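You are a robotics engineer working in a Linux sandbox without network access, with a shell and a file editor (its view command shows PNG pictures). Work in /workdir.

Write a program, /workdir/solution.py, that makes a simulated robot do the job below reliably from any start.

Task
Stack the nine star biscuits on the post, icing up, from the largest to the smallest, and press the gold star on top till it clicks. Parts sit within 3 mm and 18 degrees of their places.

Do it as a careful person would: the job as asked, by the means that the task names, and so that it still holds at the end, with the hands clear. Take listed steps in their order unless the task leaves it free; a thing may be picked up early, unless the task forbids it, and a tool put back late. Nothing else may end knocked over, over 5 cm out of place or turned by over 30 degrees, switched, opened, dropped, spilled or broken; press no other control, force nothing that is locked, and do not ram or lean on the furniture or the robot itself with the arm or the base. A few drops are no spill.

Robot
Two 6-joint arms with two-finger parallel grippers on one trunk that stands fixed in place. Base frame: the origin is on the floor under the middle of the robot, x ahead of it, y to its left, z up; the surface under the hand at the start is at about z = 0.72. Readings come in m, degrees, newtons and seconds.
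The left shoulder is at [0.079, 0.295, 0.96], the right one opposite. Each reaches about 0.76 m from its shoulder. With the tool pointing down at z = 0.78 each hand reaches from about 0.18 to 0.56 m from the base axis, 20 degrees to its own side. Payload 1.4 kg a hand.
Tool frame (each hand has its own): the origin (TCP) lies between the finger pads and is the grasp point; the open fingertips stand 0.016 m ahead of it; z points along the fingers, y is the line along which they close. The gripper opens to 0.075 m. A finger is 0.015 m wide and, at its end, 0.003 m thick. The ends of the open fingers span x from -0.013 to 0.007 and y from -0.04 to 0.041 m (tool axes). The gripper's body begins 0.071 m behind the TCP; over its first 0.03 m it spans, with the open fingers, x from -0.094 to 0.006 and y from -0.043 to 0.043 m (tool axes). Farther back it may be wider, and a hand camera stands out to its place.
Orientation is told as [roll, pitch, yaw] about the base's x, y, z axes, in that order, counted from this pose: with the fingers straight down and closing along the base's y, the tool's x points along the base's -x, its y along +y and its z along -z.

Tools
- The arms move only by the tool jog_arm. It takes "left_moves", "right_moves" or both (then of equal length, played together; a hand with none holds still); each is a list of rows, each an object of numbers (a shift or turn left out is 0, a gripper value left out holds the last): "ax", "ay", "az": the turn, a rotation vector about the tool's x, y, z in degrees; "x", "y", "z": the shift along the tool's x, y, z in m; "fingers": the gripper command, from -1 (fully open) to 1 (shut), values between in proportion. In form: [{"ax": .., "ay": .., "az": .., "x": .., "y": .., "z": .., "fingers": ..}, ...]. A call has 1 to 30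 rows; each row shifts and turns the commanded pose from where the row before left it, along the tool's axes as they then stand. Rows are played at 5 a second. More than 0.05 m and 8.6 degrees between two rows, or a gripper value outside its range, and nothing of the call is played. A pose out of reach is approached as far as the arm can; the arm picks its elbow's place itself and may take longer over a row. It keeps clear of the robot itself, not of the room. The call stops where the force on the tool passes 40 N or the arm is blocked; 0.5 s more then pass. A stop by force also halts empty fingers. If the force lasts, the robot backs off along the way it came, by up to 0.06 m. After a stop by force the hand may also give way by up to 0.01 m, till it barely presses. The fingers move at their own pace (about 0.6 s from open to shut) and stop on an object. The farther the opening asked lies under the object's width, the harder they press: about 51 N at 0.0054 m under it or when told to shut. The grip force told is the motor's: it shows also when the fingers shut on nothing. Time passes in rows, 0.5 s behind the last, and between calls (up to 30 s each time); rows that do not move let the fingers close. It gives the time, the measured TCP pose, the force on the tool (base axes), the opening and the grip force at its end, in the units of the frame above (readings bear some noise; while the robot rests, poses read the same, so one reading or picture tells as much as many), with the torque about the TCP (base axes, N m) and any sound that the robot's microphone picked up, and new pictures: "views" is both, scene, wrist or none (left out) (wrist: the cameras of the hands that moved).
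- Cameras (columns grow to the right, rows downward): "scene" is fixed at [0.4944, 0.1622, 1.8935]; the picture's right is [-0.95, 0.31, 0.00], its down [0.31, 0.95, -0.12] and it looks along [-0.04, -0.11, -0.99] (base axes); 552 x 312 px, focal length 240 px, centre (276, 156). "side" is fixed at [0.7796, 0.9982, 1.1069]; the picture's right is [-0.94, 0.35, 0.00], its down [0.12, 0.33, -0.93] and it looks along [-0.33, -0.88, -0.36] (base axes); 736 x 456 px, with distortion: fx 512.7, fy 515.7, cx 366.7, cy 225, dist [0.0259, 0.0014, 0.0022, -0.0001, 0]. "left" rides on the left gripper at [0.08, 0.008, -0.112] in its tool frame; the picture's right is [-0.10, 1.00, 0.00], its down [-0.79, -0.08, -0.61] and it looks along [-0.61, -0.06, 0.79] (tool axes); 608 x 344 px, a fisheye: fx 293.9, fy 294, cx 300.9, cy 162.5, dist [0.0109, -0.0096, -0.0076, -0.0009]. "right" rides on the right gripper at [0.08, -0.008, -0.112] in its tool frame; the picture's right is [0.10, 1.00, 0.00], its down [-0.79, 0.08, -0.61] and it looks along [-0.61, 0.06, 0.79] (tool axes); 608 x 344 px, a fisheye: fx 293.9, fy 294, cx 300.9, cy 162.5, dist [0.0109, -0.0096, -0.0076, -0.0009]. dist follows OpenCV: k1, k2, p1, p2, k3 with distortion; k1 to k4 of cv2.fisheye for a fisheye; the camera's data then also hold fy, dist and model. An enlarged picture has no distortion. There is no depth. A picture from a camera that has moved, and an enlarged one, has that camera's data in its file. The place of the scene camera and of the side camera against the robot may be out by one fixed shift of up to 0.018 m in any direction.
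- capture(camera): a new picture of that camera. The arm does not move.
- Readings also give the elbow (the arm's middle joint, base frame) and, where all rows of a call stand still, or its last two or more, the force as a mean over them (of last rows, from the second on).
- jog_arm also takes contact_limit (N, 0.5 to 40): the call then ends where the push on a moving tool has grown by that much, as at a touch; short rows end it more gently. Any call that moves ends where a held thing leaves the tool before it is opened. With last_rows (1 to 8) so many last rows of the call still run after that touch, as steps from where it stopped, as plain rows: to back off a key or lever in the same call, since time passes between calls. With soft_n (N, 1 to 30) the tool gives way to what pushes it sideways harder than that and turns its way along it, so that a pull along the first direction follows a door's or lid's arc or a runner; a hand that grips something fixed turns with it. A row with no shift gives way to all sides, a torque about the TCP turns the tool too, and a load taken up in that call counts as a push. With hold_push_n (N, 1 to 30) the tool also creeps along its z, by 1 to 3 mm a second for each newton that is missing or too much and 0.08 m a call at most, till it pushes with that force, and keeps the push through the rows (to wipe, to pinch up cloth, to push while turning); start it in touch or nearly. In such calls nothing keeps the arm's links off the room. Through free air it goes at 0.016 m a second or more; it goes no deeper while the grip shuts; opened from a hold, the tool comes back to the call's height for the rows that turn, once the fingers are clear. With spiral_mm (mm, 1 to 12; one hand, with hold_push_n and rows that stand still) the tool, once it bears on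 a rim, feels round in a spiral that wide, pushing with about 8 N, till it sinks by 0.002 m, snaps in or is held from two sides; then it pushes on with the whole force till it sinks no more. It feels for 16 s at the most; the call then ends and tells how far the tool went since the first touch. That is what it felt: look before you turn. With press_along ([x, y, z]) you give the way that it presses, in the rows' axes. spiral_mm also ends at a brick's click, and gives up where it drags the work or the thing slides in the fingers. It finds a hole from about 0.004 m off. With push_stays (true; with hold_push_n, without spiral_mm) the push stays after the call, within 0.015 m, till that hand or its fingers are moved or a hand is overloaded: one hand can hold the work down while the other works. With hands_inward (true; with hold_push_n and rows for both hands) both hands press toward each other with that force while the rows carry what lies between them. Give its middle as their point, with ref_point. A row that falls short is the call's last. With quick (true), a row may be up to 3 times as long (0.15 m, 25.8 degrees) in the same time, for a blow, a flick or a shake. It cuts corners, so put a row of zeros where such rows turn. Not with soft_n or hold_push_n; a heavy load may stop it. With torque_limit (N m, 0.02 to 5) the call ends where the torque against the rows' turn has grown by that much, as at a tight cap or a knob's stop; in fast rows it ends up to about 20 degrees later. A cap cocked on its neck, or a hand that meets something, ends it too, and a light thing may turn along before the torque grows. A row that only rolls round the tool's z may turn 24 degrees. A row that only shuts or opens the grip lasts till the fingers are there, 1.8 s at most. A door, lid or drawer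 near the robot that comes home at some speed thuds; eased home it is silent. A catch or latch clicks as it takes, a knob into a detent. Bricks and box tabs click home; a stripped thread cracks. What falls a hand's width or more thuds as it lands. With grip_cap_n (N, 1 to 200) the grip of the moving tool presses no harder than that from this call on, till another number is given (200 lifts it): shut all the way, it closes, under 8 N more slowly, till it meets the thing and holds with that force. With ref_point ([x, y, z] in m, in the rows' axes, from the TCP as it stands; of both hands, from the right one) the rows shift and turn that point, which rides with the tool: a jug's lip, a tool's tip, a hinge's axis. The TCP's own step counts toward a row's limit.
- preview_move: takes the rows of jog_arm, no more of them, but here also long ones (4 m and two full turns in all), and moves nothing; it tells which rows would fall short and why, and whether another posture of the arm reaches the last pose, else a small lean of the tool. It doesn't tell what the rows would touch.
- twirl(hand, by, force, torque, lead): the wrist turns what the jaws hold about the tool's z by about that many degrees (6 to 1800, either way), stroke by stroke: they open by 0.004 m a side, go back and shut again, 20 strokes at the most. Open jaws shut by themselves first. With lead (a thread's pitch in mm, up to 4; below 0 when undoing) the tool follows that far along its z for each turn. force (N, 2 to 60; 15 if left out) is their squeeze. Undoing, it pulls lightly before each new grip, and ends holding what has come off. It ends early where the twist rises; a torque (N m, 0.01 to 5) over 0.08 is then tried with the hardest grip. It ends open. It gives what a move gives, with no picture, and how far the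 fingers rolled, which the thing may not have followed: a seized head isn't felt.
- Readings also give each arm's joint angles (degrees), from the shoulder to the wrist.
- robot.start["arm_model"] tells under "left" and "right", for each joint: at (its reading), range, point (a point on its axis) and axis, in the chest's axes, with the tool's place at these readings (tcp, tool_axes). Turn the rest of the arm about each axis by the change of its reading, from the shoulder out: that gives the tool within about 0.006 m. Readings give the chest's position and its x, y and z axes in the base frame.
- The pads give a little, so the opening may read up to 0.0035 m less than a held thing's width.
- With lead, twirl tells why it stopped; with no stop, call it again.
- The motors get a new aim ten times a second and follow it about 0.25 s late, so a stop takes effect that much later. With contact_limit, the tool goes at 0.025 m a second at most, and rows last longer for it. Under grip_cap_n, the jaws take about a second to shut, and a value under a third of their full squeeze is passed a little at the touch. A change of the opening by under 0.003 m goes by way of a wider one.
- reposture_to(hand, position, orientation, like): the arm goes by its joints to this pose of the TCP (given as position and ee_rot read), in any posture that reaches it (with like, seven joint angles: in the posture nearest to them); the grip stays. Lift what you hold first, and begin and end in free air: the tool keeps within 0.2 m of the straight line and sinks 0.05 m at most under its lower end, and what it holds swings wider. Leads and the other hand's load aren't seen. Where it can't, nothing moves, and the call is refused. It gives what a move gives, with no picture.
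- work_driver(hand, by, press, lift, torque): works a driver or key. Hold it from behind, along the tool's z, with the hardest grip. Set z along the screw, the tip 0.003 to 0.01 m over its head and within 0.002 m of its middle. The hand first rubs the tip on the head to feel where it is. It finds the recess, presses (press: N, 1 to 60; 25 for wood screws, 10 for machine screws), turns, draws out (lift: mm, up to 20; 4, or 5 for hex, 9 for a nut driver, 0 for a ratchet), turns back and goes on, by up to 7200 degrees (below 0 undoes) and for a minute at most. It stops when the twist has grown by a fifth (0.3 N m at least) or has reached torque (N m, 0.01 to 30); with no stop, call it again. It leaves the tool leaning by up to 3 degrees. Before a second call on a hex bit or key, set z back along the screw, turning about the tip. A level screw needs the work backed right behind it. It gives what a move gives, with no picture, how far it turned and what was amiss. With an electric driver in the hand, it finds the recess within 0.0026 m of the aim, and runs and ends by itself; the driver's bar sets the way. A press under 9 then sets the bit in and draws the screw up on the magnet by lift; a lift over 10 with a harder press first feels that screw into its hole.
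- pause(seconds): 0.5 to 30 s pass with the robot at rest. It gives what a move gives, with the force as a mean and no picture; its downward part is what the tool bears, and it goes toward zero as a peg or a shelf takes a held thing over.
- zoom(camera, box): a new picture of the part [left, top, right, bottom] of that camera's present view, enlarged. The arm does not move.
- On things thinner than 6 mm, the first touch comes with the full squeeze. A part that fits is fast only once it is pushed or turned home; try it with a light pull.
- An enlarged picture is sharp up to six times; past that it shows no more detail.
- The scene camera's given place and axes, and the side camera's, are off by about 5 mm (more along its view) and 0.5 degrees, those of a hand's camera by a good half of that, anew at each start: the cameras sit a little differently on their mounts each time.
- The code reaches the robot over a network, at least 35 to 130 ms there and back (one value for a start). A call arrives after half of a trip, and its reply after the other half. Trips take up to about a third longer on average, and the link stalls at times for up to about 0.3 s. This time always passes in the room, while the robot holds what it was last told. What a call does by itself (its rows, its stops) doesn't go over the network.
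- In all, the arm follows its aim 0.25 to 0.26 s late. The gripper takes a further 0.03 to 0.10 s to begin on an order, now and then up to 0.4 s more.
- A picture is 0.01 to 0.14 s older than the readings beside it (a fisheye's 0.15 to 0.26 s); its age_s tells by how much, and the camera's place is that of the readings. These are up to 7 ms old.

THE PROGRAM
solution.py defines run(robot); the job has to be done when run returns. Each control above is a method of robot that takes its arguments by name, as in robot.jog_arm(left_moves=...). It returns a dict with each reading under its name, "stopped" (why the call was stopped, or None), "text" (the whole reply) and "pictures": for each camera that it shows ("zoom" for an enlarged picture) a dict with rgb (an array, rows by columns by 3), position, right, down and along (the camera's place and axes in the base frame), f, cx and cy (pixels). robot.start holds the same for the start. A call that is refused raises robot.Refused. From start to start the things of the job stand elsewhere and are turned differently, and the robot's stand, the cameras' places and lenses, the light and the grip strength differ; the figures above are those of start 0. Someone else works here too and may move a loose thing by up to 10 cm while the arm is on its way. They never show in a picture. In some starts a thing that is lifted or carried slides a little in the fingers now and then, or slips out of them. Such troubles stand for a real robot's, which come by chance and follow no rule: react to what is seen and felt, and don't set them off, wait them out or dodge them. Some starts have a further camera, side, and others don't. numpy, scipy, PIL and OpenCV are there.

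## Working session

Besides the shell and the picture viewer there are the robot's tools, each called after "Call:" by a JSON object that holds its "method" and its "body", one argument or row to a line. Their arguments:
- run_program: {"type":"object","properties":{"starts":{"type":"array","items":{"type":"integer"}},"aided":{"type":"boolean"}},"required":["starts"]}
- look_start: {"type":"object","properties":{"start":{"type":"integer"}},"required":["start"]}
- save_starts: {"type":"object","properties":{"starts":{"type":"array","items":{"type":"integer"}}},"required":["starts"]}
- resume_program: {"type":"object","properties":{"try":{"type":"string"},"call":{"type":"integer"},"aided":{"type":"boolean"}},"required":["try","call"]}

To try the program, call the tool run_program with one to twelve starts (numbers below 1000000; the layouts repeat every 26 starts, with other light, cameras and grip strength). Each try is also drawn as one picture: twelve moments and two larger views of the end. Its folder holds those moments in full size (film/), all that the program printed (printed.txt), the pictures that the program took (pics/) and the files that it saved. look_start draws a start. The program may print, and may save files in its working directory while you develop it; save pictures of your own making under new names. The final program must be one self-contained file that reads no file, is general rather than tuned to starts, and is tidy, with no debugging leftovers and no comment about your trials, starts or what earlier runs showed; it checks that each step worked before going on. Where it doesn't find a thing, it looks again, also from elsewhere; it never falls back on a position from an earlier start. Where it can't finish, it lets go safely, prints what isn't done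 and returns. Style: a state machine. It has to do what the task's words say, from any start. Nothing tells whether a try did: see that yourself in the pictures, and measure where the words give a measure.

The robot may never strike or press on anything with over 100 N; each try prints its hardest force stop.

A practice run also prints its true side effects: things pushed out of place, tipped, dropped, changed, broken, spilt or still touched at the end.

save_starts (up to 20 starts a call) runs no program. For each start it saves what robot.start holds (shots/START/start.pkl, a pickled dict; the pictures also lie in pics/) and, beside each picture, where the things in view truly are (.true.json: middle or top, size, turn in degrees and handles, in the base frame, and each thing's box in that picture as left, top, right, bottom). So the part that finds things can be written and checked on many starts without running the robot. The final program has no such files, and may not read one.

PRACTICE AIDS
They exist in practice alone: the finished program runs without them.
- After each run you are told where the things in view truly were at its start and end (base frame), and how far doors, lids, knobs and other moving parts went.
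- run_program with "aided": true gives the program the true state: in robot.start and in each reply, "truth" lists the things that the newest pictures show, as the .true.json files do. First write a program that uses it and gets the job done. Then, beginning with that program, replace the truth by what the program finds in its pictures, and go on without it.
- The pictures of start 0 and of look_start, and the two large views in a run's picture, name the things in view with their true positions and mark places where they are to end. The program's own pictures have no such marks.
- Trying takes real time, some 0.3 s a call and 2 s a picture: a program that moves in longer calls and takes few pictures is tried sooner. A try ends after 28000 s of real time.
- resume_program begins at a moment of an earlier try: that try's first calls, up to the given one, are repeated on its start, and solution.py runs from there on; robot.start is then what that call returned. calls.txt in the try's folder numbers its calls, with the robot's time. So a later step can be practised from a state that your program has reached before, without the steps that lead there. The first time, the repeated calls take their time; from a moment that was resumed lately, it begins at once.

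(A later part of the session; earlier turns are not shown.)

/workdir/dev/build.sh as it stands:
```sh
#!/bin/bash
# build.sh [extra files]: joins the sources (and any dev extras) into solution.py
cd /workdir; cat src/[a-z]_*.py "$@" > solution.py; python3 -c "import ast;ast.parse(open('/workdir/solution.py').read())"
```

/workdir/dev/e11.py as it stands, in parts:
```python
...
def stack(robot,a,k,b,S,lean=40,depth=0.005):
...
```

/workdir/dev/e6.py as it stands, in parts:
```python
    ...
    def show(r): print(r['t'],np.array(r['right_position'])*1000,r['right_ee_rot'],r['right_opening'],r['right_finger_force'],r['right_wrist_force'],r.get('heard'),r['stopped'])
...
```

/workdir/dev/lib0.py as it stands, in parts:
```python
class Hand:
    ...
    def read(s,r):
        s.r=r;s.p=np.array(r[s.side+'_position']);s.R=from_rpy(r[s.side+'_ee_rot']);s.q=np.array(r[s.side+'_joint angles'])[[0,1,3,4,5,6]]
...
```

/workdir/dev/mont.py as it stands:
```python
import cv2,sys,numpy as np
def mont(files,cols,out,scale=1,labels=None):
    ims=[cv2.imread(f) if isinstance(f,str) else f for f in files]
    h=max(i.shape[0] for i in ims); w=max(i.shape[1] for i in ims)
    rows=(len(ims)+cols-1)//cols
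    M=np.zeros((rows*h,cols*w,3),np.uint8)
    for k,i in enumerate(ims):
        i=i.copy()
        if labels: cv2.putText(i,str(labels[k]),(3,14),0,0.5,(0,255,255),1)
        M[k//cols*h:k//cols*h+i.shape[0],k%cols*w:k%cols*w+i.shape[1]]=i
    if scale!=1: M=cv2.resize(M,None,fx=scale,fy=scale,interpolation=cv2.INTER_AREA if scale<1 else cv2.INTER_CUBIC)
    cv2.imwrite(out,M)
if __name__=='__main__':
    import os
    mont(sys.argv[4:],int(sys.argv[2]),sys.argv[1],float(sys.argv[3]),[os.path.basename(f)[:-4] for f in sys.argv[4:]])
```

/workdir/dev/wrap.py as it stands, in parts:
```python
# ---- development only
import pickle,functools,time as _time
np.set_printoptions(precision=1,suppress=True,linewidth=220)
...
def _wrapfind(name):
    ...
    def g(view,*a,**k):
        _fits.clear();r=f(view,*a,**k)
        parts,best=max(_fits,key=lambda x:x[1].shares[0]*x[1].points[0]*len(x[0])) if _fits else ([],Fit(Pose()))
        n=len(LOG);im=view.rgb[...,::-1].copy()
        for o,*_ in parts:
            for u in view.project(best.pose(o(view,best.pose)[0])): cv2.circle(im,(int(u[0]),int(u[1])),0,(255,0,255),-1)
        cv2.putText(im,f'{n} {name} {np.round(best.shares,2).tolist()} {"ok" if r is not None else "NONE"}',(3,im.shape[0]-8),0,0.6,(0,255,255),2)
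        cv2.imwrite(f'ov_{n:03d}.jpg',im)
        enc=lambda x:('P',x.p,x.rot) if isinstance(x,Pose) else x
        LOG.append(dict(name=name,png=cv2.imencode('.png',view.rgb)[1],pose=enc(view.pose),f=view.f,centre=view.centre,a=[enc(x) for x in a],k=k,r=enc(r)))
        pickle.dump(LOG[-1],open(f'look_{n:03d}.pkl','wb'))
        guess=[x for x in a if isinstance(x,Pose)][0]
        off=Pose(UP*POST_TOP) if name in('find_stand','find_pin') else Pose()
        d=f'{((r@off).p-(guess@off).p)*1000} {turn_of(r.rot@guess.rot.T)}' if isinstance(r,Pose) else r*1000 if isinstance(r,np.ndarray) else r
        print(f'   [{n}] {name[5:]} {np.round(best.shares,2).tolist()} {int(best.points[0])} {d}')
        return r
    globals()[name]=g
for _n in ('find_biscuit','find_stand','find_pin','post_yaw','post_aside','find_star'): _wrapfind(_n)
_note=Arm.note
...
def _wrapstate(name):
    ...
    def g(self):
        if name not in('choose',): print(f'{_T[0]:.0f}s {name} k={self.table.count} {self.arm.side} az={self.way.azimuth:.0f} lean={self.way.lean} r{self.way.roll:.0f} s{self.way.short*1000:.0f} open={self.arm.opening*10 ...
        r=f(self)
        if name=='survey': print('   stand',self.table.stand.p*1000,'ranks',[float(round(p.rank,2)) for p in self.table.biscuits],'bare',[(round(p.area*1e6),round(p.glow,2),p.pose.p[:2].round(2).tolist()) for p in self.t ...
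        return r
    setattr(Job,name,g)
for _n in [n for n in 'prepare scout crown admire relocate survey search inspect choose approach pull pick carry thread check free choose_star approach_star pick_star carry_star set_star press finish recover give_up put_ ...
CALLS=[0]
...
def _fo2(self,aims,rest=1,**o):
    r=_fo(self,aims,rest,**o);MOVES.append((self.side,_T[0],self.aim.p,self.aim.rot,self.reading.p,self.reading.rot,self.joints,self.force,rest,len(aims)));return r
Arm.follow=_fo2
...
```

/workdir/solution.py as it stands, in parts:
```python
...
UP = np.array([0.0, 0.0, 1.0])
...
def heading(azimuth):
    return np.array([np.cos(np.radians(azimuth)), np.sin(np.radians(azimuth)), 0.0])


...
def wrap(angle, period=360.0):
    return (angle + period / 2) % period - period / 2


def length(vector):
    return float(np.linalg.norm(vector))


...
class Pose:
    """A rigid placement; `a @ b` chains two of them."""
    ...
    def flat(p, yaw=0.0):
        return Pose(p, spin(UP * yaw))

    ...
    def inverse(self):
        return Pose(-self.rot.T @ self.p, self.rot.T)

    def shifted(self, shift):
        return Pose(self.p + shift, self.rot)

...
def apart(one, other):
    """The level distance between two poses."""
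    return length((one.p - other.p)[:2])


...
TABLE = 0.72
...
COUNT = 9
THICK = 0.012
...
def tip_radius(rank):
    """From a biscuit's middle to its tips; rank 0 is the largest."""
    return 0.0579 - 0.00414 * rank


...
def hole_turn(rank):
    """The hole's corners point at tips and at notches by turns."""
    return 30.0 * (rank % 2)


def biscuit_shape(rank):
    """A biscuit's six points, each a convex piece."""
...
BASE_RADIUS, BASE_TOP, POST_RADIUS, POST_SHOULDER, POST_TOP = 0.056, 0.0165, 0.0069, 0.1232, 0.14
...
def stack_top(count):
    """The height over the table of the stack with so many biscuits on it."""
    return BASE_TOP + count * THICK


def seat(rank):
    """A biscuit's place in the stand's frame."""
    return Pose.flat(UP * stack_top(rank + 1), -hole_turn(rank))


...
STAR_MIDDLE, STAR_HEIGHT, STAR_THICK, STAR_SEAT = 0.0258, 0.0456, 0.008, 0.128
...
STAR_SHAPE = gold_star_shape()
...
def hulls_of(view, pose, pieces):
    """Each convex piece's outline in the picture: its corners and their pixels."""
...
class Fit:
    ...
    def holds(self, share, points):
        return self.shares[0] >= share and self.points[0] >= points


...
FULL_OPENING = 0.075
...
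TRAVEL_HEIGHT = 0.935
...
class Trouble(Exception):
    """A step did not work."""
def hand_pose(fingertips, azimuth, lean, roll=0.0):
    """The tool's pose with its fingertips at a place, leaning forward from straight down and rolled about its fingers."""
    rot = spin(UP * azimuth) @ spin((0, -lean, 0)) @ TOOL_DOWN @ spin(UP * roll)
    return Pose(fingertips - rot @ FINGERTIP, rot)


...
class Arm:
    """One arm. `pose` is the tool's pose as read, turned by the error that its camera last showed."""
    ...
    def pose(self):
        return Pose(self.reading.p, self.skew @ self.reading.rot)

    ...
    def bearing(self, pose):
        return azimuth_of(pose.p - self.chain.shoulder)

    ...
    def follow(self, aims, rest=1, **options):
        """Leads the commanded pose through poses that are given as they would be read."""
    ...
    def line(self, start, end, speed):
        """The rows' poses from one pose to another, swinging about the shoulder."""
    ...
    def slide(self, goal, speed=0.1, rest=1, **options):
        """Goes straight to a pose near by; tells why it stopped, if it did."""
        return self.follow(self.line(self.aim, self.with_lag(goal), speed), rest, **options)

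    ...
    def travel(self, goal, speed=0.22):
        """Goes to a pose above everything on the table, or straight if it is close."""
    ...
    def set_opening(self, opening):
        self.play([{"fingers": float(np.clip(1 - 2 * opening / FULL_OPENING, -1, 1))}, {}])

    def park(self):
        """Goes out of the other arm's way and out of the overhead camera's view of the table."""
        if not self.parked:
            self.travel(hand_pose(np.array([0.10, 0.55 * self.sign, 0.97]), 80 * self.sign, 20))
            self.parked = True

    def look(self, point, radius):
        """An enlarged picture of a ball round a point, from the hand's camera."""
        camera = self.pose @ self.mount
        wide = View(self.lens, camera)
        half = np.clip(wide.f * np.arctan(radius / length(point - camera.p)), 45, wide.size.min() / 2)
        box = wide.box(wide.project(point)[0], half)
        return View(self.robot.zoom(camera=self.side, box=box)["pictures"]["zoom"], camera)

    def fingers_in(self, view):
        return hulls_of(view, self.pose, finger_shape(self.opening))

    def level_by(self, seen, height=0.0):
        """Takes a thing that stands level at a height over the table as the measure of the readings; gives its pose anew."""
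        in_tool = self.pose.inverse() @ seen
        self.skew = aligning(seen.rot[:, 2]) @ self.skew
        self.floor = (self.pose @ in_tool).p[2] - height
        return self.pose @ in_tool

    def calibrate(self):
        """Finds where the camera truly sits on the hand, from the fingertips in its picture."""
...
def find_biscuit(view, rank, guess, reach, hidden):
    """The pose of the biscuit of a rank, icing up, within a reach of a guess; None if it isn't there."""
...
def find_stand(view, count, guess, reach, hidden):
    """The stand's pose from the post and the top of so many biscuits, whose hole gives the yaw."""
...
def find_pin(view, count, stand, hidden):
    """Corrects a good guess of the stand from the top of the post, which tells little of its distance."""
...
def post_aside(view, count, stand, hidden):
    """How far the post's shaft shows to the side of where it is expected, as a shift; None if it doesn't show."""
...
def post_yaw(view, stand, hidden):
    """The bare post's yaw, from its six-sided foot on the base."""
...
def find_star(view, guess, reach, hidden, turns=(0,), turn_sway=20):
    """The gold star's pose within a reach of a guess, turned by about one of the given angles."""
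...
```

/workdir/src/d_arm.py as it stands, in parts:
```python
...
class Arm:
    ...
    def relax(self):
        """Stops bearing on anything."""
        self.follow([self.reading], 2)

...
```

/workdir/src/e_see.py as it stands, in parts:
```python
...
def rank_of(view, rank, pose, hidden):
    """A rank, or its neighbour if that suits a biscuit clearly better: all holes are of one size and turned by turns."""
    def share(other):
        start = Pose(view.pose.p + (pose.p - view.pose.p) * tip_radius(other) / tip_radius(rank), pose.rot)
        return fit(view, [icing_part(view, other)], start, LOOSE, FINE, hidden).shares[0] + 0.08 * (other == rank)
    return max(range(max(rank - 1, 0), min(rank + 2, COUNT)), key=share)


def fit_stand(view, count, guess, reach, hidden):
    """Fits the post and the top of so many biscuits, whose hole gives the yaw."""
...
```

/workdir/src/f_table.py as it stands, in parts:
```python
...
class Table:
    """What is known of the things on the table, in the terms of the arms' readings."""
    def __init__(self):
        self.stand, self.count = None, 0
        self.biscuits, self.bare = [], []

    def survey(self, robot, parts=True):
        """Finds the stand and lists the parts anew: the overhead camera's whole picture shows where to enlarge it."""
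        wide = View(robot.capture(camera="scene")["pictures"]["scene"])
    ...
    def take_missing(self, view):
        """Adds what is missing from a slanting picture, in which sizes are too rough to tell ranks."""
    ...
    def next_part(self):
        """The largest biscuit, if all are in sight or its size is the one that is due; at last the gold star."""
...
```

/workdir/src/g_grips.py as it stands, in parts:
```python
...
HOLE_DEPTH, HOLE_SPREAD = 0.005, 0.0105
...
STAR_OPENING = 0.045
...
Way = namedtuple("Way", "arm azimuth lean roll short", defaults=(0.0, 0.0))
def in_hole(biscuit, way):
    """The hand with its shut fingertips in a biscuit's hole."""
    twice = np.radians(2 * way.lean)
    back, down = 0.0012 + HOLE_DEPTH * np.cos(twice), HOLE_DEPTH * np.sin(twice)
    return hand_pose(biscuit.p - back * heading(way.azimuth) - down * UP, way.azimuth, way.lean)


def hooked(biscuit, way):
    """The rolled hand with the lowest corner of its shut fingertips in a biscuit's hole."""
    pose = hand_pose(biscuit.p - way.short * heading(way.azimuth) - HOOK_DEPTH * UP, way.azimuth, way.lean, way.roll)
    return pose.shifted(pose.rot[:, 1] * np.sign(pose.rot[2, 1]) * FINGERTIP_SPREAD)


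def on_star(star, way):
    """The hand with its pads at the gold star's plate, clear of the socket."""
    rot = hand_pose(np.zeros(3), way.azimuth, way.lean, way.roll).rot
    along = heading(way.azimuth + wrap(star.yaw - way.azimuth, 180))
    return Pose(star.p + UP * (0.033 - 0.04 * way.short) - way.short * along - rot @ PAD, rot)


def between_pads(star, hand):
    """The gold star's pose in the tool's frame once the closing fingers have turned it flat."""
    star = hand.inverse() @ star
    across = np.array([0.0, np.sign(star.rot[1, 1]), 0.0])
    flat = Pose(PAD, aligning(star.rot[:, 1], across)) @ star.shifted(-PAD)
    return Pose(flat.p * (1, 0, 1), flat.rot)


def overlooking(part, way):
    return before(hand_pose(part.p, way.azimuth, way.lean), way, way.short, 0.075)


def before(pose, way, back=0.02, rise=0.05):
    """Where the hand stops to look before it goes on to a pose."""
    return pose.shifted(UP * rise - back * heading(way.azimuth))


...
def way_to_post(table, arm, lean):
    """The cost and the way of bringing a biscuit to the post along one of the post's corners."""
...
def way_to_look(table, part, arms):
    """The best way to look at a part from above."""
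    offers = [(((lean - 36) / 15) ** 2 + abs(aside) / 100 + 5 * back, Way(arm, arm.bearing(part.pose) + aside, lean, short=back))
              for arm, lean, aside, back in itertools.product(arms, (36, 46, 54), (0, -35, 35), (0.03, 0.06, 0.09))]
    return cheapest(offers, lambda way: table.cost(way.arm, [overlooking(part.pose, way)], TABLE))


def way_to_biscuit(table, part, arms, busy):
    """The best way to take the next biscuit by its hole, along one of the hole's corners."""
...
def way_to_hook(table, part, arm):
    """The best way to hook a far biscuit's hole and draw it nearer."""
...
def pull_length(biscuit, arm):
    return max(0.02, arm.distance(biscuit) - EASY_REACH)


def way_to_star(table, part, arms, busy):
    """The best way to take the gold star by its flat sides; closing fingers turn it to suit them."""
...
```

```bash
cd /workdir && sed -i 's/UP \* (0.033 - 0.04 \* way.short)/UP * (0.033 + 0.05 * way.short)/' src/g_grips.py && cat > src/h_job.py <<'E'


# ---------------------------------------------------------------- the job

TRIES = 14


class Job:
    """The state machine: each state does one step, checks it and gives the next state."""

    def __init__(self, robot):
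        self.robot, self.table = robot, Table()
        self.arms = [Arm(robot, side) for side in ("left", "right")]
        self.way = Way(self.arms[0], 0.0, 0.0)
        self.part = None        # the part that is due, as the table lists it
        self.held = None        # its pose in the tool's frame while it is held
        self.origin = None      # the way it was taken and the hand's pose then
        self.released = False   # it was let go on the post and has yet to be seen there
        self.tries, self.pulls = 0, 0

    @property
    def arm(self):
        return self.way.arm

    @property
    def at_star(self):
        return self.table.count == COUNT

    @property
    def name(self):
        return "the gold star" if self.at_star else f"biscuit {self.table.count + 1}"

    def run(self):
        state = self.prepare
        while state:
            try:
                state = state()
            except (Trouble, self.robot.Refused) as trouble:
                print(f"{state.__name__}: {trouble}")
                self.tries += 1
                if state in (self.give_up, self.leave):
                    state = self.leave if state == self.give_up else None
                else:
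                    state = self.recover if self.tries < TRIES else self.give_up

    def take(self, way):
        """Gives the table to the arm of a way."""
        if way is None:
            raise Trouble(f"{self.name} is out of reach")
        for arm in self.arms:
            if arm is not way.arm:
                arm.park()
        self.way = way

    # Finding one's way

    def prepare(self):
        """Measures where each hand's camera sits."""
        for arm in self.arms:
            arm.set_opening(FULL_OPENING)
            for reach, lean in ((0.5, 55), (0.42, 30), (0.56, 62)):
                arm.travel(hand_pose(np.array([reach, 0.3 * arm.sign, 0.95]), 0, lean))
                if arm.calibrate():
                    break
            arm.park()
        return self.survey

    def survey(self):
        """Looks at the table from overhead, with the arms out of the way."""
        for arm in self.arms:
            arm.park()
        self.table.survey(self.robot)
        return self.inspect if self.table.stand else self.search

    def search(self):
        """Looks over the table with the hands' cameras for what the overhead camera does not show."""
        table = self.table
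        for arm, (azimuth, reach) in itertools.product(self.arms, ((-35, 0.3), (0, 0.24), (30, 0.26), (10, 0.46), (-22, 0.48))):
            self.take(Way(arm, azimuth * arm.sign, 0))
            place = arm.chain.shoulder * (1, 1, 0) + reach * heading(self.way.azimuth)
            arm.set_opening(0.0)
            arm.travel(hand_pose(place + UP * 0.95, self.way.azimuth, 0))
            table.take_missing(arm.look(place + 0.12 * heading(self.way.azimuth) + UP * TABLE, 0.3))
            if table.stand and table.next_part():
                return self.inspect
        self.tries += 3
        raise Trouble(f"{self.name if table.stand else 'the stand'} is nowhere to be seen")

    def lookout(self):
        """The hand's pose from which its camera sees the top of the stack and the post."""
        azimuth, lean = self.way.azimuth, self.way.lean
        camera = (hand_pose(np.zeros(3), 0, lean) @ self.arm.mount).p
        height = POST_TOP + (0.055 if self.at_star else 0.04)
        radius = tip_radius(max(self.table.count - 1, 0))
        away = (height + camera[2] - stack_top(self.table.count)) * np.tan(np.radians(min(lean + 7, 68))) + 0.8 * radius
        back = np.clip(away + camera[0], 0.04, 0.16)
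        return hand_pose(self.table.stand.p + UP * height - back * heading(azimuth), azimuth, lean)

    def look_at_stand(self):
        return self.arm.look(self.table.stand(UP * 0.1), 0.15)

    def see_post_yaw(self):
        arm, table = self.arm, self.table
        view = arm.look(table.stand(UP * 0.03), 0.03)
        yaw = post_yaw(view, table.stand, arm.fingers_in(view))
        if yaw is not None:
            table.stand = Pose.flat(table.stand.p, yaw)

    def inspect(self):
        """Looks at the stand from near by, and counts whether a biscuit that was let go lies on it."""
        table = self.table
        arm = min(self.arms, key=lambda arm: arm.distance(table.stand))
        self.take(Way(arm, arm.bearing(table.stand) + (0, 25, -25)[self.tries // 2 % 3], 30))
        arm.travel(self.lookout())
        view = self.look_at_stand()
        counts = [table.count] + [table.count + 1] * (self.released and not self.at_star)
        fits = {count: fit_stand(view, count, table.stand, 0.05, arm.fingers_in(view)) for count in counts}
        count = max(counts, key=lambda count: sum(fits[count].shares) if fits[count] else 0)
        if fits[count] is None:
            table.stand = table.stand if table.count else None
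            raise Trouble("the stand is not where it was seen")
        table.stand = arm.level_by(fits[count].pose)
        if count > table.count:
            self.count_in()
        if table.count == 0:
            self.see_post_yaw()
        return self.verify if self.released and self.at_star and table.star() is None else self.choose

    def choose(self):
        """Turns to the next part."""
        table = self.table
        self.part, self.tries = table.next_part(), self.tries + 1
        if self.tries > TRIES:
            return self.give_up
        if self.part is None:
            return self.search if table.fresh else self.survey
        table.fresh = False
        way = None if self.at_star else way_to_biscuit(table, self.part, self.arms, self.arm)
        self.take(way or way_to_look(table, self.part, self.arms))
        self.part.pose.p[2] = self.arm.floor + (0.0 if self.at_star else THICK)
        return self.approach if way else self.scout

    def scout(self):
        """Looks from near by at a part for which the overhead camera shows no way."""
        self.arm.travel(overlooking(self.part.pose, self.way))
        if self.at_star:
            self.arm.set_opening(STAR_OPENING)
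            self.see_star(0.04, range(0, 180, 30))
            return self.approach_star
        self.see_biscuit(0.04)
        way = way_to_biscuit(self.table, self.part, [self.arm], self.arm)
        self.way = way or self.way
        return self.approach if way else self.pull

    # The biscuits

    def see_biscuit(self, reach, identify=False):
        rank = self.table.count
        view = self.arm.look(self.part.pose.p, tip_radius(rank) + reach + 0.005)
        seen = find_biscuit(view, rank, self.part.pose, reach, self.arm.fingers_in(view))
        if seen is None or (identify and rank_of(view, rank, seen, self.arm.fingers_in(view)) != rank):
            raise Trouble(f"{self.name} is not where it was seen")
        self.part.pose = self.arm.level_by(seen, THICK)

    def approach(self):
        """Stops above the biscuit, makes sure of it and settles how to take it."""
        arm, expected = self.arm, self.part.pose
        arm.travel(before(in_hole(expected, self.way), self.way))
        self.see_biscuit(0.04, identify=True)
        way = way_to_biscuit(self.table, self.part, [arm], arm)
        if way is None or abs(way.azimuth - self.way.azimuth) > 25 or apart(expected, self.part.pose) > 0.03:
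            return self.choose
        self.way = way
        return self.pick

    def pull(self):
        """Hooks a far biscuit's hole with a fingertip and draws it within reach, bearing on it harder each time."""
        arm = self.arm
        self.take(way := way_to_hook(self.table, self.part, arm))
        arm.set_opening(0.0)
        arm.travel(before(hooked(self.part.pose, way), way, 0.02, 0.055))
        self.see_biscuit(0.02)
        self.take(way := way_to_hook(self.table, self.part, arm))
        arm.reach(before(hooked(self.part.pose, way), way, 0.0, 0.022), 0.06, 0.003, 3)
        self.see_biscuit(0.01)
        hook, distance = hooked(self.part.pose, way), pull_length(self.part.pose, arm)
        arm.reach(hook, 0.03, 0.0012, 6)
        self.pulls += 1
        pressing = arm.aim.shifted(-UP * min(0.008 * self.pulls, 0.024))
        arm.follow([pressing])
        arm.follow(arm.line(pressing, before(pressing, way, distance + 0.004 * self.pulls, 0.0), 0.02))
        arm.relax()
        self.part.pose = self.part.pose.shifted((arm.pose.p - hook.p) * (0.7, 0.7, 0))
        arm.reach(before(arm.pose, way, 0.0, 0.055), 0.08, 0.01, 2)
        self.see_biscuit(0.04)
        return self.choose

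    def pick(self):
        """Puts the shut fingertips in the hole and spreads them, which spares the brittle points."""
        arm, way = self.arm, self.way
        arm.set_opening(0.0)
        arm.reach(before(in_hole(self.part.pose, way), way, 0.0, 0.016 + max(0, way.lean - 44) * 0.0015), 0.1, 0.003, 1)
        self.see_biscuit(0.01)
        grip = in_hole(self.part.pose, way)
        arm.reach(grip, 0.03, 0.001, 4)
        arm.set_opening(HOLE_SPREAD)
        if not self.holding():
            self.let_go()
            raise Trouble(f"the fingertips missed the hole of {self.name}")
        self.held = grip.inverse() @ Pose.flat(self.part.pose.p - UP * 0.001, way.azimuth + hole_turn(self.table.count))
        self.origin, self.released = (way, grip), False
        arm.slide(before(arm.pose, way, 0.005, 0.025), 0.06, 0)
        return self.carry

    def holding(self):
        """Whether the fingers' opening is that of the grip on the part."""
        return 0.003 < self.arm.opening < 0.011 if self.at_star else 0.004 < self.arm.opening < HOLE_SPREAD - 0.0018

    def let_go(self):
        self.held = None
        self.arm.set_opening(STAR_OPENING if self.at_star else 0.002)

    def hand_for(self, height):
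        """The hand's pose that holds the part level on the post's axis, a biscuit with its hole turned to suit."""
        yaw = (hand_pose(np.zeros(3), self.way.azimuth, self.way.lean, self.way.roll) @ self.held).yaw
        if not self.at_star:
            yaw += wrap((self.table.stand @ seat(self.table.count)).yaw - yaw, 60)
        return Pose.flat(self.table.stand.p + UP * height, yaw) @ self.held.inverse()

    def see_held(self, view):
        """Finds how the part sits in the hand now; gives the outlines of both."""
        arm, rank = self.arm, self.table.count
        if not self.holding():
            raise Trouble(f"{self.name} slipped from the fingers")
        fingers, guess = arm.fingers_in(view), arm.pose @ self.held
        seen = find_star(view, guess, 0.0, fingers, turn_sway=0.3) if self.at_star else find_biscuit(view, rank, guess, 0.0, fingers)
        if seen is not None:
            self.held = arm.pose.inverse() @ seen
        return fingers + hulls_of(view, arm.pose @ self.held, STAR_SHAPE if self.at_star else biscuit_shape(rank))

    def carry(self):
        """Brings the part to where the hand's camera sees it together with the stand."""
        arm, table, expected = self.arm, self.table, self.table.stand
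        if self.at_star:
            self.way = self.way._replace(azimuth=arm.bearing(table.stand))
        else:
            self.way = way_to_post(table, arm, self.way.lean)[1]
        arm.travel(self.lookout(), 0.16)
        view = self.look_at_stand()
        stand = find_stand(view, table.count, table.stand, 0.05, self.see_held(view))
        if stand is None:
            raise Trouble("the stand is not where it was seen")
        table.stand = arm.level_by(stand)
        if apart(table.stand, expected) > 0.035 and self.tries < TRIES:
            self.tries += 1
            return self.carry
        return self.crown if self.at_star else self.thread

    def thread(self):
        """Lowers the hole over the pin and lets the biscuit slide down the post."""
        arm, table = self.arm, self.table
        arm.slide(self.hand_for(POST_TOP + THICK + 0.01 + 0.6 * tip_radius(table.count)), rest=2)
        view = arm.look(table.stand(UP * (POST_TOP + 0.015)), 0.065)
        stand = find_pin(view, table.count, table.stand, self.see_held(view))
        if stand is None:
            raise Trouble("the pin is not under the biscuit")
        table.stand = Pose.flat(stand(UP * POST_TOP) - UP * POST_TOP, table.stand.yaw)
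        for _ in range(4):
            arm.reach(self.hand_for(POST_TOP + THICK + 0.003), 0.06, 0.0012, 3)
            view = arm.look(table.stand(UP * (POST_TOP - 0.005)), 0.06)
            aside = post_aside(view, table.count, table.stand, self.see_held(view))
            if aside is None:
                raise Trouble("the post is not under the biscuit")
            table.stand = table.stand.shifted(aside)
            if apart(arm.pose @ self.held, table.stand) < 0.0018:
                break
        if arm.reach(self.hand_for(POST_TOP + 0.0055), 0.025, 0.0012, 4) > 0.003 or not self.holding():
            raise Trouble("the hole did not go over the pin")
        self.let_go()
        self.released = True
        return self.check

    def check(self):
        """Makes sure that the biscuit lies on the stack."""
        arm, table = self.arm, self.table
        arm.travel(self.lookout())
        view = self.look_at_stand()
        stand = find_stand(view, table.count + 1, table.stand, 0.015, arm.fingers_in(view))
        stand = stand and arm.level_by(stand)
        if stand is None or abs(stand.p[2] - table.stand.p[2]) > 0.006 or abs(wrap(stand.yaw - table.stand.yaw, 60)) > 24:
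            raise Trouble(f"{self.name} does not lie on the stack")
        table.stand = stand
        self.count_in()
        return self.choose

    def count_in(self):
        table = self.table
        table.count, table.biscuits = table.count + 1, [patch for patch in table.biscuits if patch is not self.part]
        self.released, self.tries, self.pulls = False, 0, 0

    # The gold star

    def see_star(self, reach, turns=(0,)):
        view = self.arm.look(self.part.pose(UP * 0.022), 0.03 + reach)
        seen = find_star(view, self.part.pose, reach, self.arm.fingers_in(view), turns)
        if seen is None or seen.tilt > 15:
            raise Trouble("the gold star does not stand where it was seen")
        self.part.pose = self.arm.level_by(seen)

    def approach_star(self):
        self.take(way := way_to_star(self.table, self.part, self.arms, self.arm))
        self.arm.travel(before(on_star(self.part.pose, way), way, 0.03, 0.04))
        self.arm.set_opening(STAR_OPENING)
        self.see_star(0.03)
        return self.pick_star

    def pick_star(self):
        """Takes the gold star by the flat sides of its plate."""
        arm, way = self.arm, self.way
        arm.reach(before(on_star(self.part.pose, way), way, 0.005, 0.008), 0.08, 0.003, 1)
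        self.see_star(0.0)
        if arm.reach(on_star(self.part.pose, way), 0.04, 0.001, 8) > 0.004:
            raise Trouble("the fingers did not get to the gold star")
        hand = arm.pose
        arm.set_opening(0.012)
        arm.set_opening(0.0)
        if not self.holding():
            self.let_go()
            raise Trouble("the fingers did not take the gold star flat")
        self.held, self.origin, self.released = between_pads(self.part.pose, hand), (way, hand), False
        arm.slide(before(arm.pose, way, 0.01, 0.03), 0.06, 0)
        return self.carry

    def crown(self):
        """Brings the gold star's socket right over the pin."""
        arm, table = self.arm, self.table
        arm.slide(self.hand_for(POST_TOP + 0.025), rest=2)
        for _ in range(6):
            view = arm.look(table.stand(UP * POST_TOP), 0.045)
            hidden = self.see_held(view)
            stand = find_stand(view, COUNT, table.stand, 0.01, hidden) or find_pin(view, COUNT, table.stand, hidden)
            if stand is None:
                raise Trouble("the pin is not under the gold star")
            table.stand = arm.level_by(stand @ Pose(UP * POST_TOP), POST_TOP) @ Pose(-UP * POST_TOP)
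            off = (arm.pose @ self.held).p - table.stand(UP * (POST_TOP + 0.005))
            if length(off[:2]) < 0.001 and abs(off[2]) < 0.004:
                break
            arm.reach(self.hand_for(POST_TOP + 0.005), 0.04, 0.0007, 4)
        return self.press

    def press(self):
        """Presses the gold star down in small steps till it clicks."""
        arm, table = self.arm, self.table
        arm.heard, lag = "", arm.aim.p[2] - arm.reading.p[2]
        while not any(sound in arm.heard for sound in ("snap", "click")):
            height = (arm.pose @ self.held).p[2] - table.stand.p[2]
            pressed = lag - (arm.aim.p[2] - arm.reading.p[2])
            if pressed > (0.025 if height > POST_TOP - 0.004 else 0.06) or height < STAR_SEAT - 0.012 or not self.holding():
                raise Trouble("the gold star did not click")
            if arm.slide(self.hand_for(height - 0.003), 0.03):
                raise Trouble("the gold star did not go over the pin")
        arm.slide(self.hand_for(STAR_SEAT - 0.003), 0.03)
        arm.relax()
        self.let_go()
        self.released = True
        arm.slide(before(arm.pose, self.way, 0.03, 0.03), 0.06, 0)
        return self.verify

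    def verify(self):
        """Makes sure that the gold star stands on the post by itself."""
        arm, table = self.arm, self.table
        arm.travel(self.lookout())
        view = arm.look(table.stand(UP * POST_TOP), 0.05)
        seated = Pose.flat(table.stand(UP * STAR_SEAT), self.way.azimuth)
        star = find_star(view, seated, 0.01, arm.fingers_in(view), range(0, 180, 30))
        if star is None or star.tilt > 12 or apart(star, seated) > 0.012 or abs(star.p[2] - seated.p[2]) > 0.007:
            raise Trouble("the gold star does not show on the post")
        print("The nine biscuits are stacked and the gold star has clicked.")
        return self.leave

    # Setbacks and the end

    def back_off(self):
        """Lifts the hand straight up, with the part if it still holds it and else with nothing."""
        arm = self.arm
        if not arm.parked:
            arm.relax()
            if self.held and not self.holding():
                self.let_go()
            if arm.pose.p[2] < TRAVEL_HEIGHT - 0.01:
                arm.slide(arm.pose.shifted(UP * 0.03), 0.05)

    def recover(self):
        self.back_off()
        return self.relocate if self.held else self.survey

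    def relocate(self):
        """Holds the part aside, over the table, while the overhead camera finds the stand again."""
        arm, table = self.arm, self.table
        arm.travel(hand_pose(np.array([0.44, 0.45 * arm.sign, 0.94]), 22 * arm.sign, self.way.lean), 0.16)
        table.survey(self.robot, parts=False)
        return self.carry

    def give_up(self):
        """Says what is left to do and puts back what the hand holds."""
        stacked = self.table.count
        print(f"Not done: {stacked} of {COUNT} biscuits are stacked, and the gold star was not seen clicked on the post.")
        self.back_off()
        if self.held:
            self.way, hand = self.origin
            self.arm.travel(before(hand, self.way, 0.0, 0.04), 0.16)
            self.arm.reach(hand.shifted(UP * 0.001), 0.03, 0.002, 4)
            self.let_go()
        return self.leave

    def leave(self):
        for arm in self.arms:
            arm.park()


def run(robot):
    Job(robot).run()
E
python3 - <<'E'
def sub(f,a,b,n=1):
    s=open(f).read();assert s.count(a)>=1,(f,a);open(f,'w').write(s.replace(a,b,n))
sub('/workdir/src/f_table.py','''        self.biscuits, self.bare = [], []

    def survey''','''        self.biscuits, self.bare = [], []
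        self.fresh = False      # no part has been gone for since the lists were made

    def survey''')
sub('/workdir/src/f_table.py','''            self.biscuits, self.bare = [], []
            for spot''','''            self.biscuits, self.bare, self.fresh = [], [], True
            for spot''')
sub('/workdir/dev/wrap.py',"for _n in ('find_biscuit','find_stand',","for _n in ('find_biscuit','fit_stand',")
sub('/workdir/dev/wrap.py',"        _fits.clear();r=f(view,*a,**k)\n","        _fits.clear();r0=r=f(view,*a,**k)\n        if isinstance(r,Fit): r=r.pose\n")
sub('/workdir/dev/wrap.py',"{int(best.points[0])} {d}')\n        return r","{int(best.points[0])} {d}')\n        return r0")
sub('/workdir/dev/wrap.py',"name in('find_stand','find_pin')","name in('fit_stand','find_pin')")
sub('/workdir/dev/wrap.py',"self.joints,self.force,rest","self.joints,None,rest")
sub('/workdir/dev/wrap.py',"'prepare scout","'verify leave prepare scout")
sub('/workdir/dev/wrap.py',"print('   stand',self.table.stand.p*1000,","print('   stand',self.table.stand and self.table.stand.p*1000,")
s=open('/workdir/dev/wrap.py').read()
# the log goes to a file; only the program's own lines and a digest are printed
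s=s.replace("import pickle,functools","_log=open('log.txt','w',buffering=1);_print=print\ndef print(*a,**k):\n    _print(*a,**k,file=_log)\n    if not (str(a[0]).startswith('  ') or str(a[0])[0].isdigit()) or str(a[0]).startswith('   !!'): _print(f'{_T[0]:.0f}s',*a)\nimport pickle,functools")
open('/workdir/dev/wrap.py','w').write(s)
E
dev/build.sh dev/wrap.py && python3 -m pyflakes solution.py 2>&1 | head
```

```text
python3.13: No module named pyflakes
```

Call:
{"method": "run_program", "body": {
  "starts": [26,27]
}}

```text
start 26: the program ran to its end; ended at 95 s after 51 calls; force stops 0; side effects: none; picture: runs/024_start26/film.png
truly, at the start (base frame, m): iced star biscuit middle [0.564, -0.09, 0.73], turned -65.0 degrees; iced star biscuit middle [0.552, 0.522, 0.73], turned 134.0 degrees; iced star biscuit middle [0.641, 0.096, 0.726], turned -124.0 degrees; iced star biscuit middle [0.517, -0.297, 0.73], turned 68.0 degrees; iced star biscuit middle [0.376, -0.348, 0.726], turned 50.0 degrees; iced star biscuit middle [0.432, 0.364, 0.73], turned 14.0 degrees; iced star biscuit middle [0.525, 0.307, 0.73], turned 69.0 degrees; iced star biscuit middle [0.359, -0.002, 0.726], turned 46.0 degrees; iced star biscuit middle [0.436, 0.26, 0.73], turned 63.0 degrees; gold star finial middle [0.645, -0.346, 0.747], turned -88.0 degrees; biscuit tree stand middle [0.47, 0.08, 0.79], turned -90.0 degrees; baking sheet middle [0.539, -0.208, 0.724], turned -85.0 degrees; baking sheet middle [0.474, 0.409, 0.724], turned -104.0 degrees
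truly, at the end (base frame, m): iced star biscuit middle [0.564, -0.09, 0.73], turned -65.0 degrees; iced star biscuit middle [0.552, 0.522, 0.73], turned 134.0 degrees; iced star biscuit middle [0.641, 0.096, 0.726], turned -124.0 degrees; iced star biscuit middle [0.517, -0.297, 0.73], turned 68.0 degrees; iced star biscuit middle [0.376, -0.348, 0.726], turned 50.0 degrees; iced star biscuit middle [0.432, 0.364, 0.73], turned 14.0 degrees; iced star biscuit middle [0.525, 0.307, 0.73], turned 69.0 degrees; iced star biscuit middle [0.359, -0.002, 0.726], turned 46.0 degrees; iced star biscuit middle [0.436, 0.26, 0.73], turned 63.0 degrees; gold star finial middle [0.645, -0.346, 0.747], turned -88.0 degrees
84s Not done: 0 of 9 biscuits are stacked, and the gold star was not seen clicked on the post.
95s end 95.1 51

start 27: the program ran to its end; ended at 436 s after 301 calls; force stops 0; side effects: none; picture: runs/024_start27/film.png
truly, at the start (base frame, m): iced star biscuit middle [0.557, -0.151, 0.73], turned -72.0 degrees; iced star biscuit middle [0.325, 0.44, 0.73], turned -9.0 degrees; iced star biscuit middle [0.482, 0.269, 0.73], turned -49.0 degrees; iced star biscuit middle [0.561, -0.319, 0.73], turned 8.0 degrees; iced star biscuit middle [0.239, -0.338, 0.726], turned 147.0 degrees; iced star biscuit middle [0.359, 0.312, 0.73], turned -45.0 degrees; iced star biscuit middle [0.446, 0.391, 0.73], turned -42.0 degrees; iced star biscuit middle [0.456, -0.241, 0.73], turned -69.0 degrees; iced star biscuit middle [0.567, -0.015, 0.726], turned 95.0 degrees; gold star finial middle [0.723, -0.191, 0.743], turned -172.0 degrees; biscuit tree stand middle [0.47, 0.03, 0.79], turned -90.0 degrees; baking sheet middle [0.406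, 0.344, 0.724], turned -68.0 degrees; baking sheet middle [0.518, -0.265, 0.724], turned -91.0 degrees; cake pillar middle [0.445, -0.895, 0.794], turned -90.0 degrees
truly, at the end (base frame, m): iced star biscuit middle [0.47, 0.03, 0.742], turned -30.0 degrees; iced star biscuit middle [0.47, 0.03, 0.754], turned -90.0 degrees; iced star biscuit middle [0.47, 0.03, 0.766], turned -92.0 degrees; iced star biscuit middle [0.47, 0.03, 0.778], turned 31.0 degrees; iced star biscuit middle [0.47, 0.03, 0.79], turned -153.0 degrees; iced star biscuit middle [0.47, 0.03, 0.802], turned -89.0 degrees; iced star biscuit middle [0.47, 0.03, 0.814], turned -91.0 degrees; iced star biscuit middle [0.47, 0.03, 0.826], turned -29.0 degrees; iced star biscuit middle [0.47, 0.03, 0.838], turned 32.0 degrees; gold star finial middle [0.47, 0.03, 0.871], turned -143.0 degrees; baking sheet middle [0.406, 0.344, 0.724], turned -68.0 degrees
66s    !! thud None
106s    !! thud None
423s    !! snap None
429s The nine biscuits are stacked and the gold star has clicked.
436s end 436.1 301
```

```bash
cd /workdir; cat runs/024_start26/log.txt | cut -c1-220; cat runs/024_start27/log.txt | cut -c1-160 | (head -32; echo ...; tail -42)
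```

```text
0s prepare k=0 left az=0 lean=0.0 r0 s0 open=75.0 calls=0
   calibrate left True [-0.8  0.9  2.1]
   calibrate right True [-3.3  0.2  1.1]
17s survey k=0 left az=0 lean=0.0 r0 s0 open=75.0 calls=8
   stand [468.1  82.  720. ] ranks [0.09, 1.05, 2.19, 3.16, 4.17, 5.07, 5.98, 7.03, 7.81] bare [(626, 0.86, [0.65, -0.35])]
17s inspect k=0 left az=0 lean=0.0 r0 s0 open=75.0 calls=16
   [0] tand [0.84, 0.89] 234 [-2.  -8.2  7.2] [-2.4 -0.2  0. ]
   [1] yaw [0.97] 387 29.104170920246258
22s approach k=0 left az=-5 lean=42 r0 s0 open=75.0 calls=19
   [2] biscuit [0.97] 350 [-0.9 -9.5  4.2] [-0.5  0.3 -0.7]
26s approach k=0 left az=-65 lean=42 r0 s0 open=75.0 calls=21
   [3] biscuit [0.99] 355 [0.3 2.7 2.3] [ 0.1 -0.3 -0.1]
30s approach k=0 left az=-5 lean=42 r0 s0 open=75.0 calls=23
   [4] biscuit [0.98] 353 [-0.1 -2.  -2.4] [-0.1  0.4  0.2]
35s approach k=0 left az=-65 lean=42 r0 s0 open=75.0 calls=25
   [5] biscuit [0.99] 356 [-0.3  1.7  2.2] [ 0.1 -0.4 -0.2]
39s approach k=0 left az=-5 lean=42 r0 s0 open=75.0 calls=27
   [6] biscuit [0.99] 355 [ 0.6 -1.3 -2.3] [-0.1  0.4  0.2]
44s approach k=0 left az=-65 lean=42 r0 s0 open=75.0 calls=29
   [7] biscuit [0.98] 354 [-0.3  2.   2. ] [ 0.2 -0.4 -0.1]
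48s approach k=0 left az=-5 lean=42 r0 s0 open=75.0 calls=31
   [8] biscuit [0.99] 355 [ 0.3 -2.1 -2.3] [-0.2  0.4  0.2]
53s approach k=0 left az=-65 lean=42 r0 s0 open=75.0 calls=33
   [9] biscuit [0.99] 355 [-0.6  1.6  2.3] [ 0.2 -0.4 -0.3]
57s approach k=0 left az=-5 lean=42 r0 s0 open=75.0 calls=35
   [10] biscuit [0.98] 354 [ 0.3 -1.9 -2.3] [-0.1  0.4  0.2]
62s approach k=0 left az=-65 lean=42 r0 s0 open=75.0 calls=37
   [11] biscuit [0.99] 355 [-0.1  2.   1.8] [ 0.1 -0.4 -0.3]
66s approach k=0 left az=-5 lean=42 r0 s0 open=75.0 calls=39
   [12] biscuit [0.98] 354 [ 0.3 -1.5 -1.9] [-0.1  0.3  0.3]
71s approach k=0 left az=-65 lean=42 r0 s0 open=75.0 calls=41
   [13] biscuit [0.99] 355 [-0.5  1.8  2.1] [ 0.1 -0.3 -0.3]
75s approach k=0 left az=-5 lean=42 r0 s0 open=75.0 calls=43
   [14] biscuit [0.98] 354 [ 0.3 -1.8 -2.5] [-0.1  0.3  0.3]
80s approach k=0 left az=-65 lean=42 r0 s0 open=75.0 calls=45
   [15] biscuit [0.99] 355 [-0.1  2.   2.2] [ 0.1 -0.3 -0.2]
84s give_up k=0 left az=-65 lean=42 r0 s0 open=75.0 calls=47
Not done: 0 of 9 biscuits are stacked, and the gold star was not seen clicked on the post.
87s leave k=0 left az=-65 lean=42 r0 s0 open=75.0 calls=49
end 95.1 51
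0s prepare k=0 left az=0 lean=0.0 r0 s0 open=74.9 calls=0
   calibrate left True [ 3.7 -2.  -1.8]
   calibrate right True [1.  0.8 2.9]
17s survey k=0 left az=0 lean=0.0 r0 s0 open=74.9 calls=8
   stand [461.7  33.4 720. ] ranks [-0.03, 0.95, 1.98, 3.08, 4.13, 5.03, 5.92, 6.86, 7.8] bare [(666, 0.85, [0.71, -0.19])]
17s inspect k=0 left az=0 lean=0.0 r0 s0 open=74.9 calls=17
   [0] tand [0.89, 0.94] 237 [  7.9 -11.7  17.3] [-1.7 -3.5 -0. ]
   [1] yaw [0.79] 321 30.951884310069186
28s approach k=0 right az=-12 lean=42 r0 s0 open=74.9 calls=21
   [2] biscuit [0.98] 352 [12.5  3.3 -3.6] [-1.4  0.1  2.5]
34s pick k=0 right az=-10 lean=42 r0 s0 open=74.9 calls=23
   [3] biscuit [0.93] 322 [ 0.8 -3.8  0.1] [ 0.  -0.1 -0.3]
51s carry k=0 right az=-10 lean=42 r0 s0 open=6.5 calls=34
   [4] biscuit [0.91] 197 [-0.5  0.1 -0.2] [-1.1 -0.1  0.5]
   [5] tand [0.9, 0.94] 223 [-1.4 16.9 -3.9] [ 0.6 -1.   0. ]
55s thread k=0 right az=31 lean=42 r0 s0 open=6.5 calls=36
   [6] biscuit [0.89] 196 [-0.1 -0.1 -0. ] [-0.  -0.1  0.1]
   [7] pin [1.0] 154 [ 6.1 -6.9  1.8] [-0.1 -0.1  1. ]
   [8] biscuit [0.9] 198 [-0.1 -0.  -0. ] [-0.1 -0.   0.1]
   [9] aside [0.87] 177 [-0.   0.1  0. ]
   !! thud None
66s check k=0 right az=31 lean=42 r0 s0 open=1.9 calls=46
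   [10] tand [0.85, 0.88] 305 [-3.7  7.5 -2.7] [-0.2 -0.3  1.5]
74s approach k=1 left az=51 lean=42 r0 s0 open=74.9 calls=49
   [11] biscuit [0.98] 351 [10.4  5.8  6.3] [4.2 0.3 1.7]
78s pick k=1 left az=53 lean=42 r0 s0 open=74.9 calls=51
   [12] biscuit [0.97] 342 [ 0.1 -0.8 -0.8] [ 0.  -0.2  0.1]
90s carry k=1 left az=53 lean=42 r0 s0 open=6.5 calls=58
   [13] biscuit [0.88] 192 [-0.3 -0.2 -0. ] [-0.   0.1  0.1]
   [14] tand [0.84, 0.64] 304 [  2.  -21.5  17.6] [-5.2 -0.1 -0.4]
95s thread k=1 left az=-28 lean=42 r0 s0 open=6.5 calls=60
   [15] biscuit [0.81] 180 [-0.4  0.2  0.1] [ 0.1 -0.  -0.1]
...
2. ] [  0.8   1.9 161.7]
376s approach_star k=9 right az=9 lean=36 r0 s60 open=45.2 calls=250
   [90] star [0.88] 243 [-0.4 -0.7  1.4] [-0.6 -0.2  0.2]
381s pick_star k=9 right az=10 lean=48 r0 s0 open=45.2 calls=253
   [91] star [0.9] 252 [ 0.4 -0.3  0.5] [-0.   0.8 -0.7]
396s carry k=9 right az=10 lean=48 r0 s0 open=7.6 calls=268
   [92] star [1.0] 89 [1.  1.3 1.9] [ 0.2 -0.3 -0. ]
   [93] tand [0.91, 0.66] 326 [0.2 4.2 2.6] [ 1.6 -1.6  0.1]
401s crown k=9 right az=39 lean=48 r0 s0 open=7.6 calls=270
   [94] star [0.99] 115 [ 0.4  0.3 -0.2] [-0.1  0.1  0. ]
   [95] tand [0.9, 0.43] 324 [ 1.6 -0.8  0.6] [-0.4  0.6 -0. ]
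   [96] star [0.92] 107 [ 0.1  0.  -0. ] [-0.  0.  0.]
   [97] tand [0.89, 0.63] 320 [ 1.4 -1.1  0.1] [ 0.1  0.  -0.1]
   settle left [1.6 1.  1.8]
   [98] star [0.91] 106 [-0.1 -0.   0.1] [0. 0. 0.]
   [99] tand [0.89, 0.6] 321 [-0.8  0.1 -0.3] [-0.1 -0.   0. ]
   [100] star [0.93] 108 [ 0.1  0.1 -0.1] [-0.1 -0.1  0. ]
   [101] tand [0.89, 0.64] 321 [0.2 0.4 0.2] [ 0. -0. -0.]
415s press k=9 right az=39 lean=48 r0 s0 open=7.6 calls=286
   !! snap None
428s verify k=9 right az=39 lean=48 r0 s0 open=45.6 calls=298
   [102] star [0.6] 163 [-1.4  1.3  1.1] [ 0.3 -0.8  1. ]
The nine biscuits are stacked and the gold star has clicked.
429s leave k=9 right az=39 lean=48 r0 s0 open=45.6 calls=300
end 436.1 301
```

View /workdir/runs/024_start27/film.png

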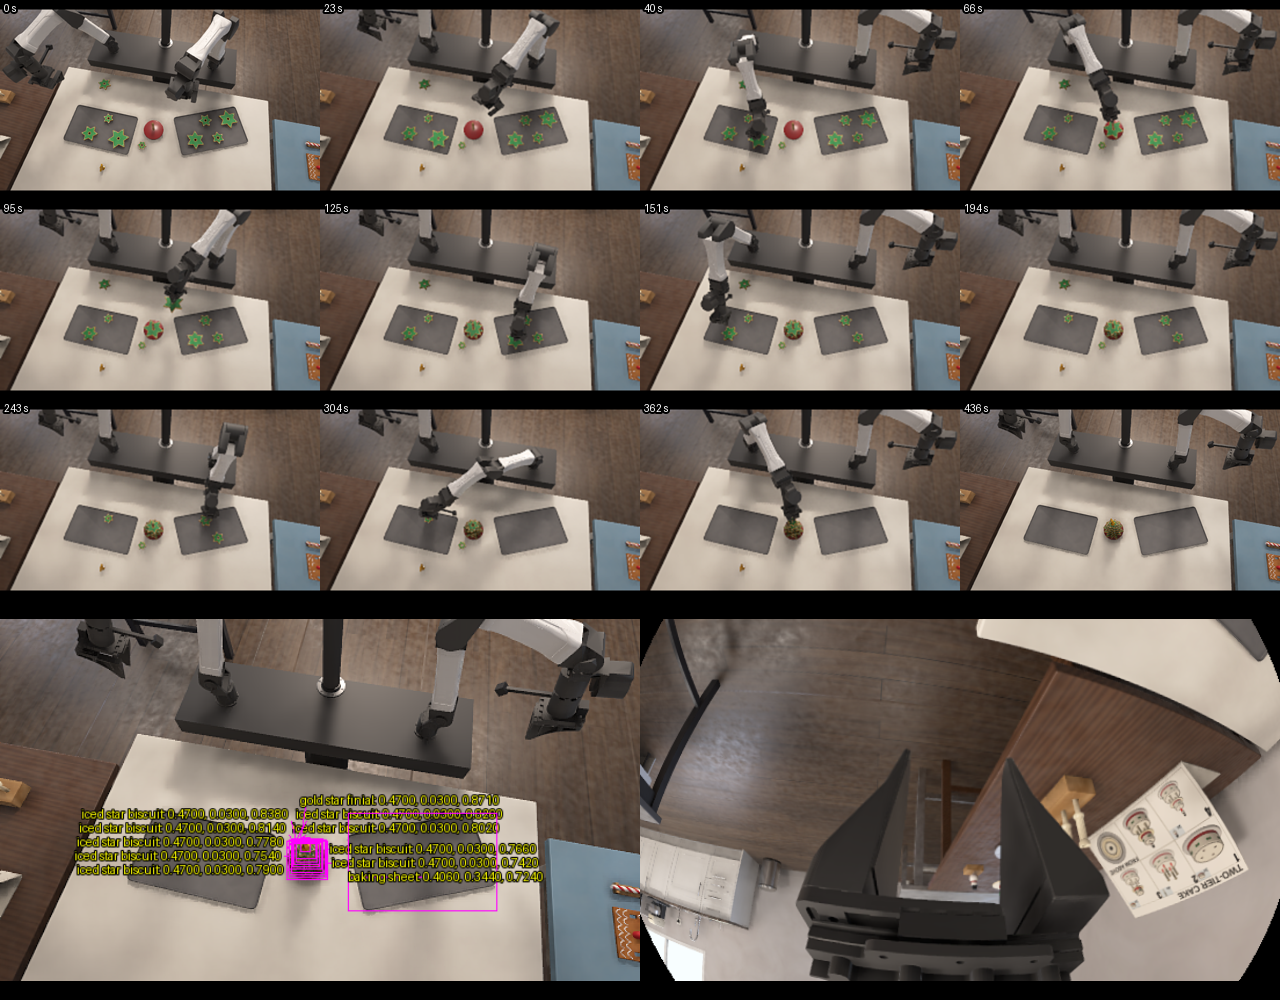

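```bash
cd /workdir && cd runs/024_start27 && python3 ../../dev/mont.py /tmp/m.png 3 0.9 ov_088.jpg ov_089.jpg ov_093.jpg ov_095.jpg ov_101.jpg ov_102.jpg; grep -n "s [a-z_]* k=" log.txt | awk '{print $1,$2,$3,$4,$5,$6}' | cut -d: -f2 | tr '\n' ';' | cut -c1-2500; grep -c settle log.txt; grep settle log.txt
```

```text
0s prepare k=0 left az=0 lean=0.0;17s survey k=0 left az=0 lean=0.0;17s inspect k=0 left az=0 lean=0.0;28s approach k=0 right az=-12 lean=42;34s pick k=0 right az=-10 lean=42;51s carry k=0 right az=-10 lean=42;55s thread k=0 right az=31 lean=42;66s check k=0 right az=31 lean=42;74s approach k=1 left az=51 lean=42;78s pick k=1 left az=53 lean=42;90s carry k=1 left az=53 lean=42;95s thread k=1 left az=-28 lean=42;106s check k=1 left az=-28 lean=42;108s approach k=2 left az=11 lean=42;111s pick k=2 left az=13 lean=42;127s carry k=2 left az=13 lean=42;130s thread k=2 left az=-28 lean=42;138s check k=2 left az=-28 lean=42;145s approach k=3 right az=7 lean=42;151s pick k=3 right az=10 lean=42;167s carry k=3 right az=10 lean=42;172s thread k=3 right az=30 lean=42;186s check k=3 right az=30 lean=42;194s approach k=4 left az=-93 lean=42;205s pick k=4 left az=-91 lean=48;220s carry k=4 left az=-91 lean=48;225s thread k=4 left az=-27 lean=48;233s check k=4 left az=-27 lean=48;235s approach k=5 left az=15 lean=36;239s pick k=5 left az=17 lean=42;255s carry k=5 left az=17 lean=42;259s thread k=5 left az=-31 lean=42;266s check k=5 left az=-31 lean=42;268s approach k=6 left az=18 lean=42;272s pick k=6 left az=20 lean=42;284s carry k=6 left az=20 lean=42;289s thread k=6 left az=-27 lean=42;295s check k=6 left az=-27 lean=42;297s approach k=7 left az=-69 lean=42;300s pick k=7 left az=-67 lean=48;314s carry k=7 left az=-67 lean=48;318s thread k=7 left az=-30 lean=48;329s check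 k=7 left az=-30 lean=48;337s approach k=8 right az=95 lean=42;344s pick k=8 right az=87 lean=42;353s carry k=8 right az=87 lean=42;357s thread k=8 right az=33 lean=42;369s check k=8 right az=33 lean=42;371s scout k=9 right az=9 lean=36;376s approach_star k=9 right az=9 lean=36;381s pick_star k=9 right az=10 lean=48;396s carry k=9 right az=10 lean=48;401s crown k=9 right az=39 lean=48;415s press k=9 right az=39 lean=48;428s verify k=9 right az=39 lean=48;429s leave k=9 right az=39 lean=48;
3
   settle left [-0.3 -1.8 -2.3]
   settle left [ 1.2 -2.3  3.7]
   settle left [1.6 1.  1.8]
```

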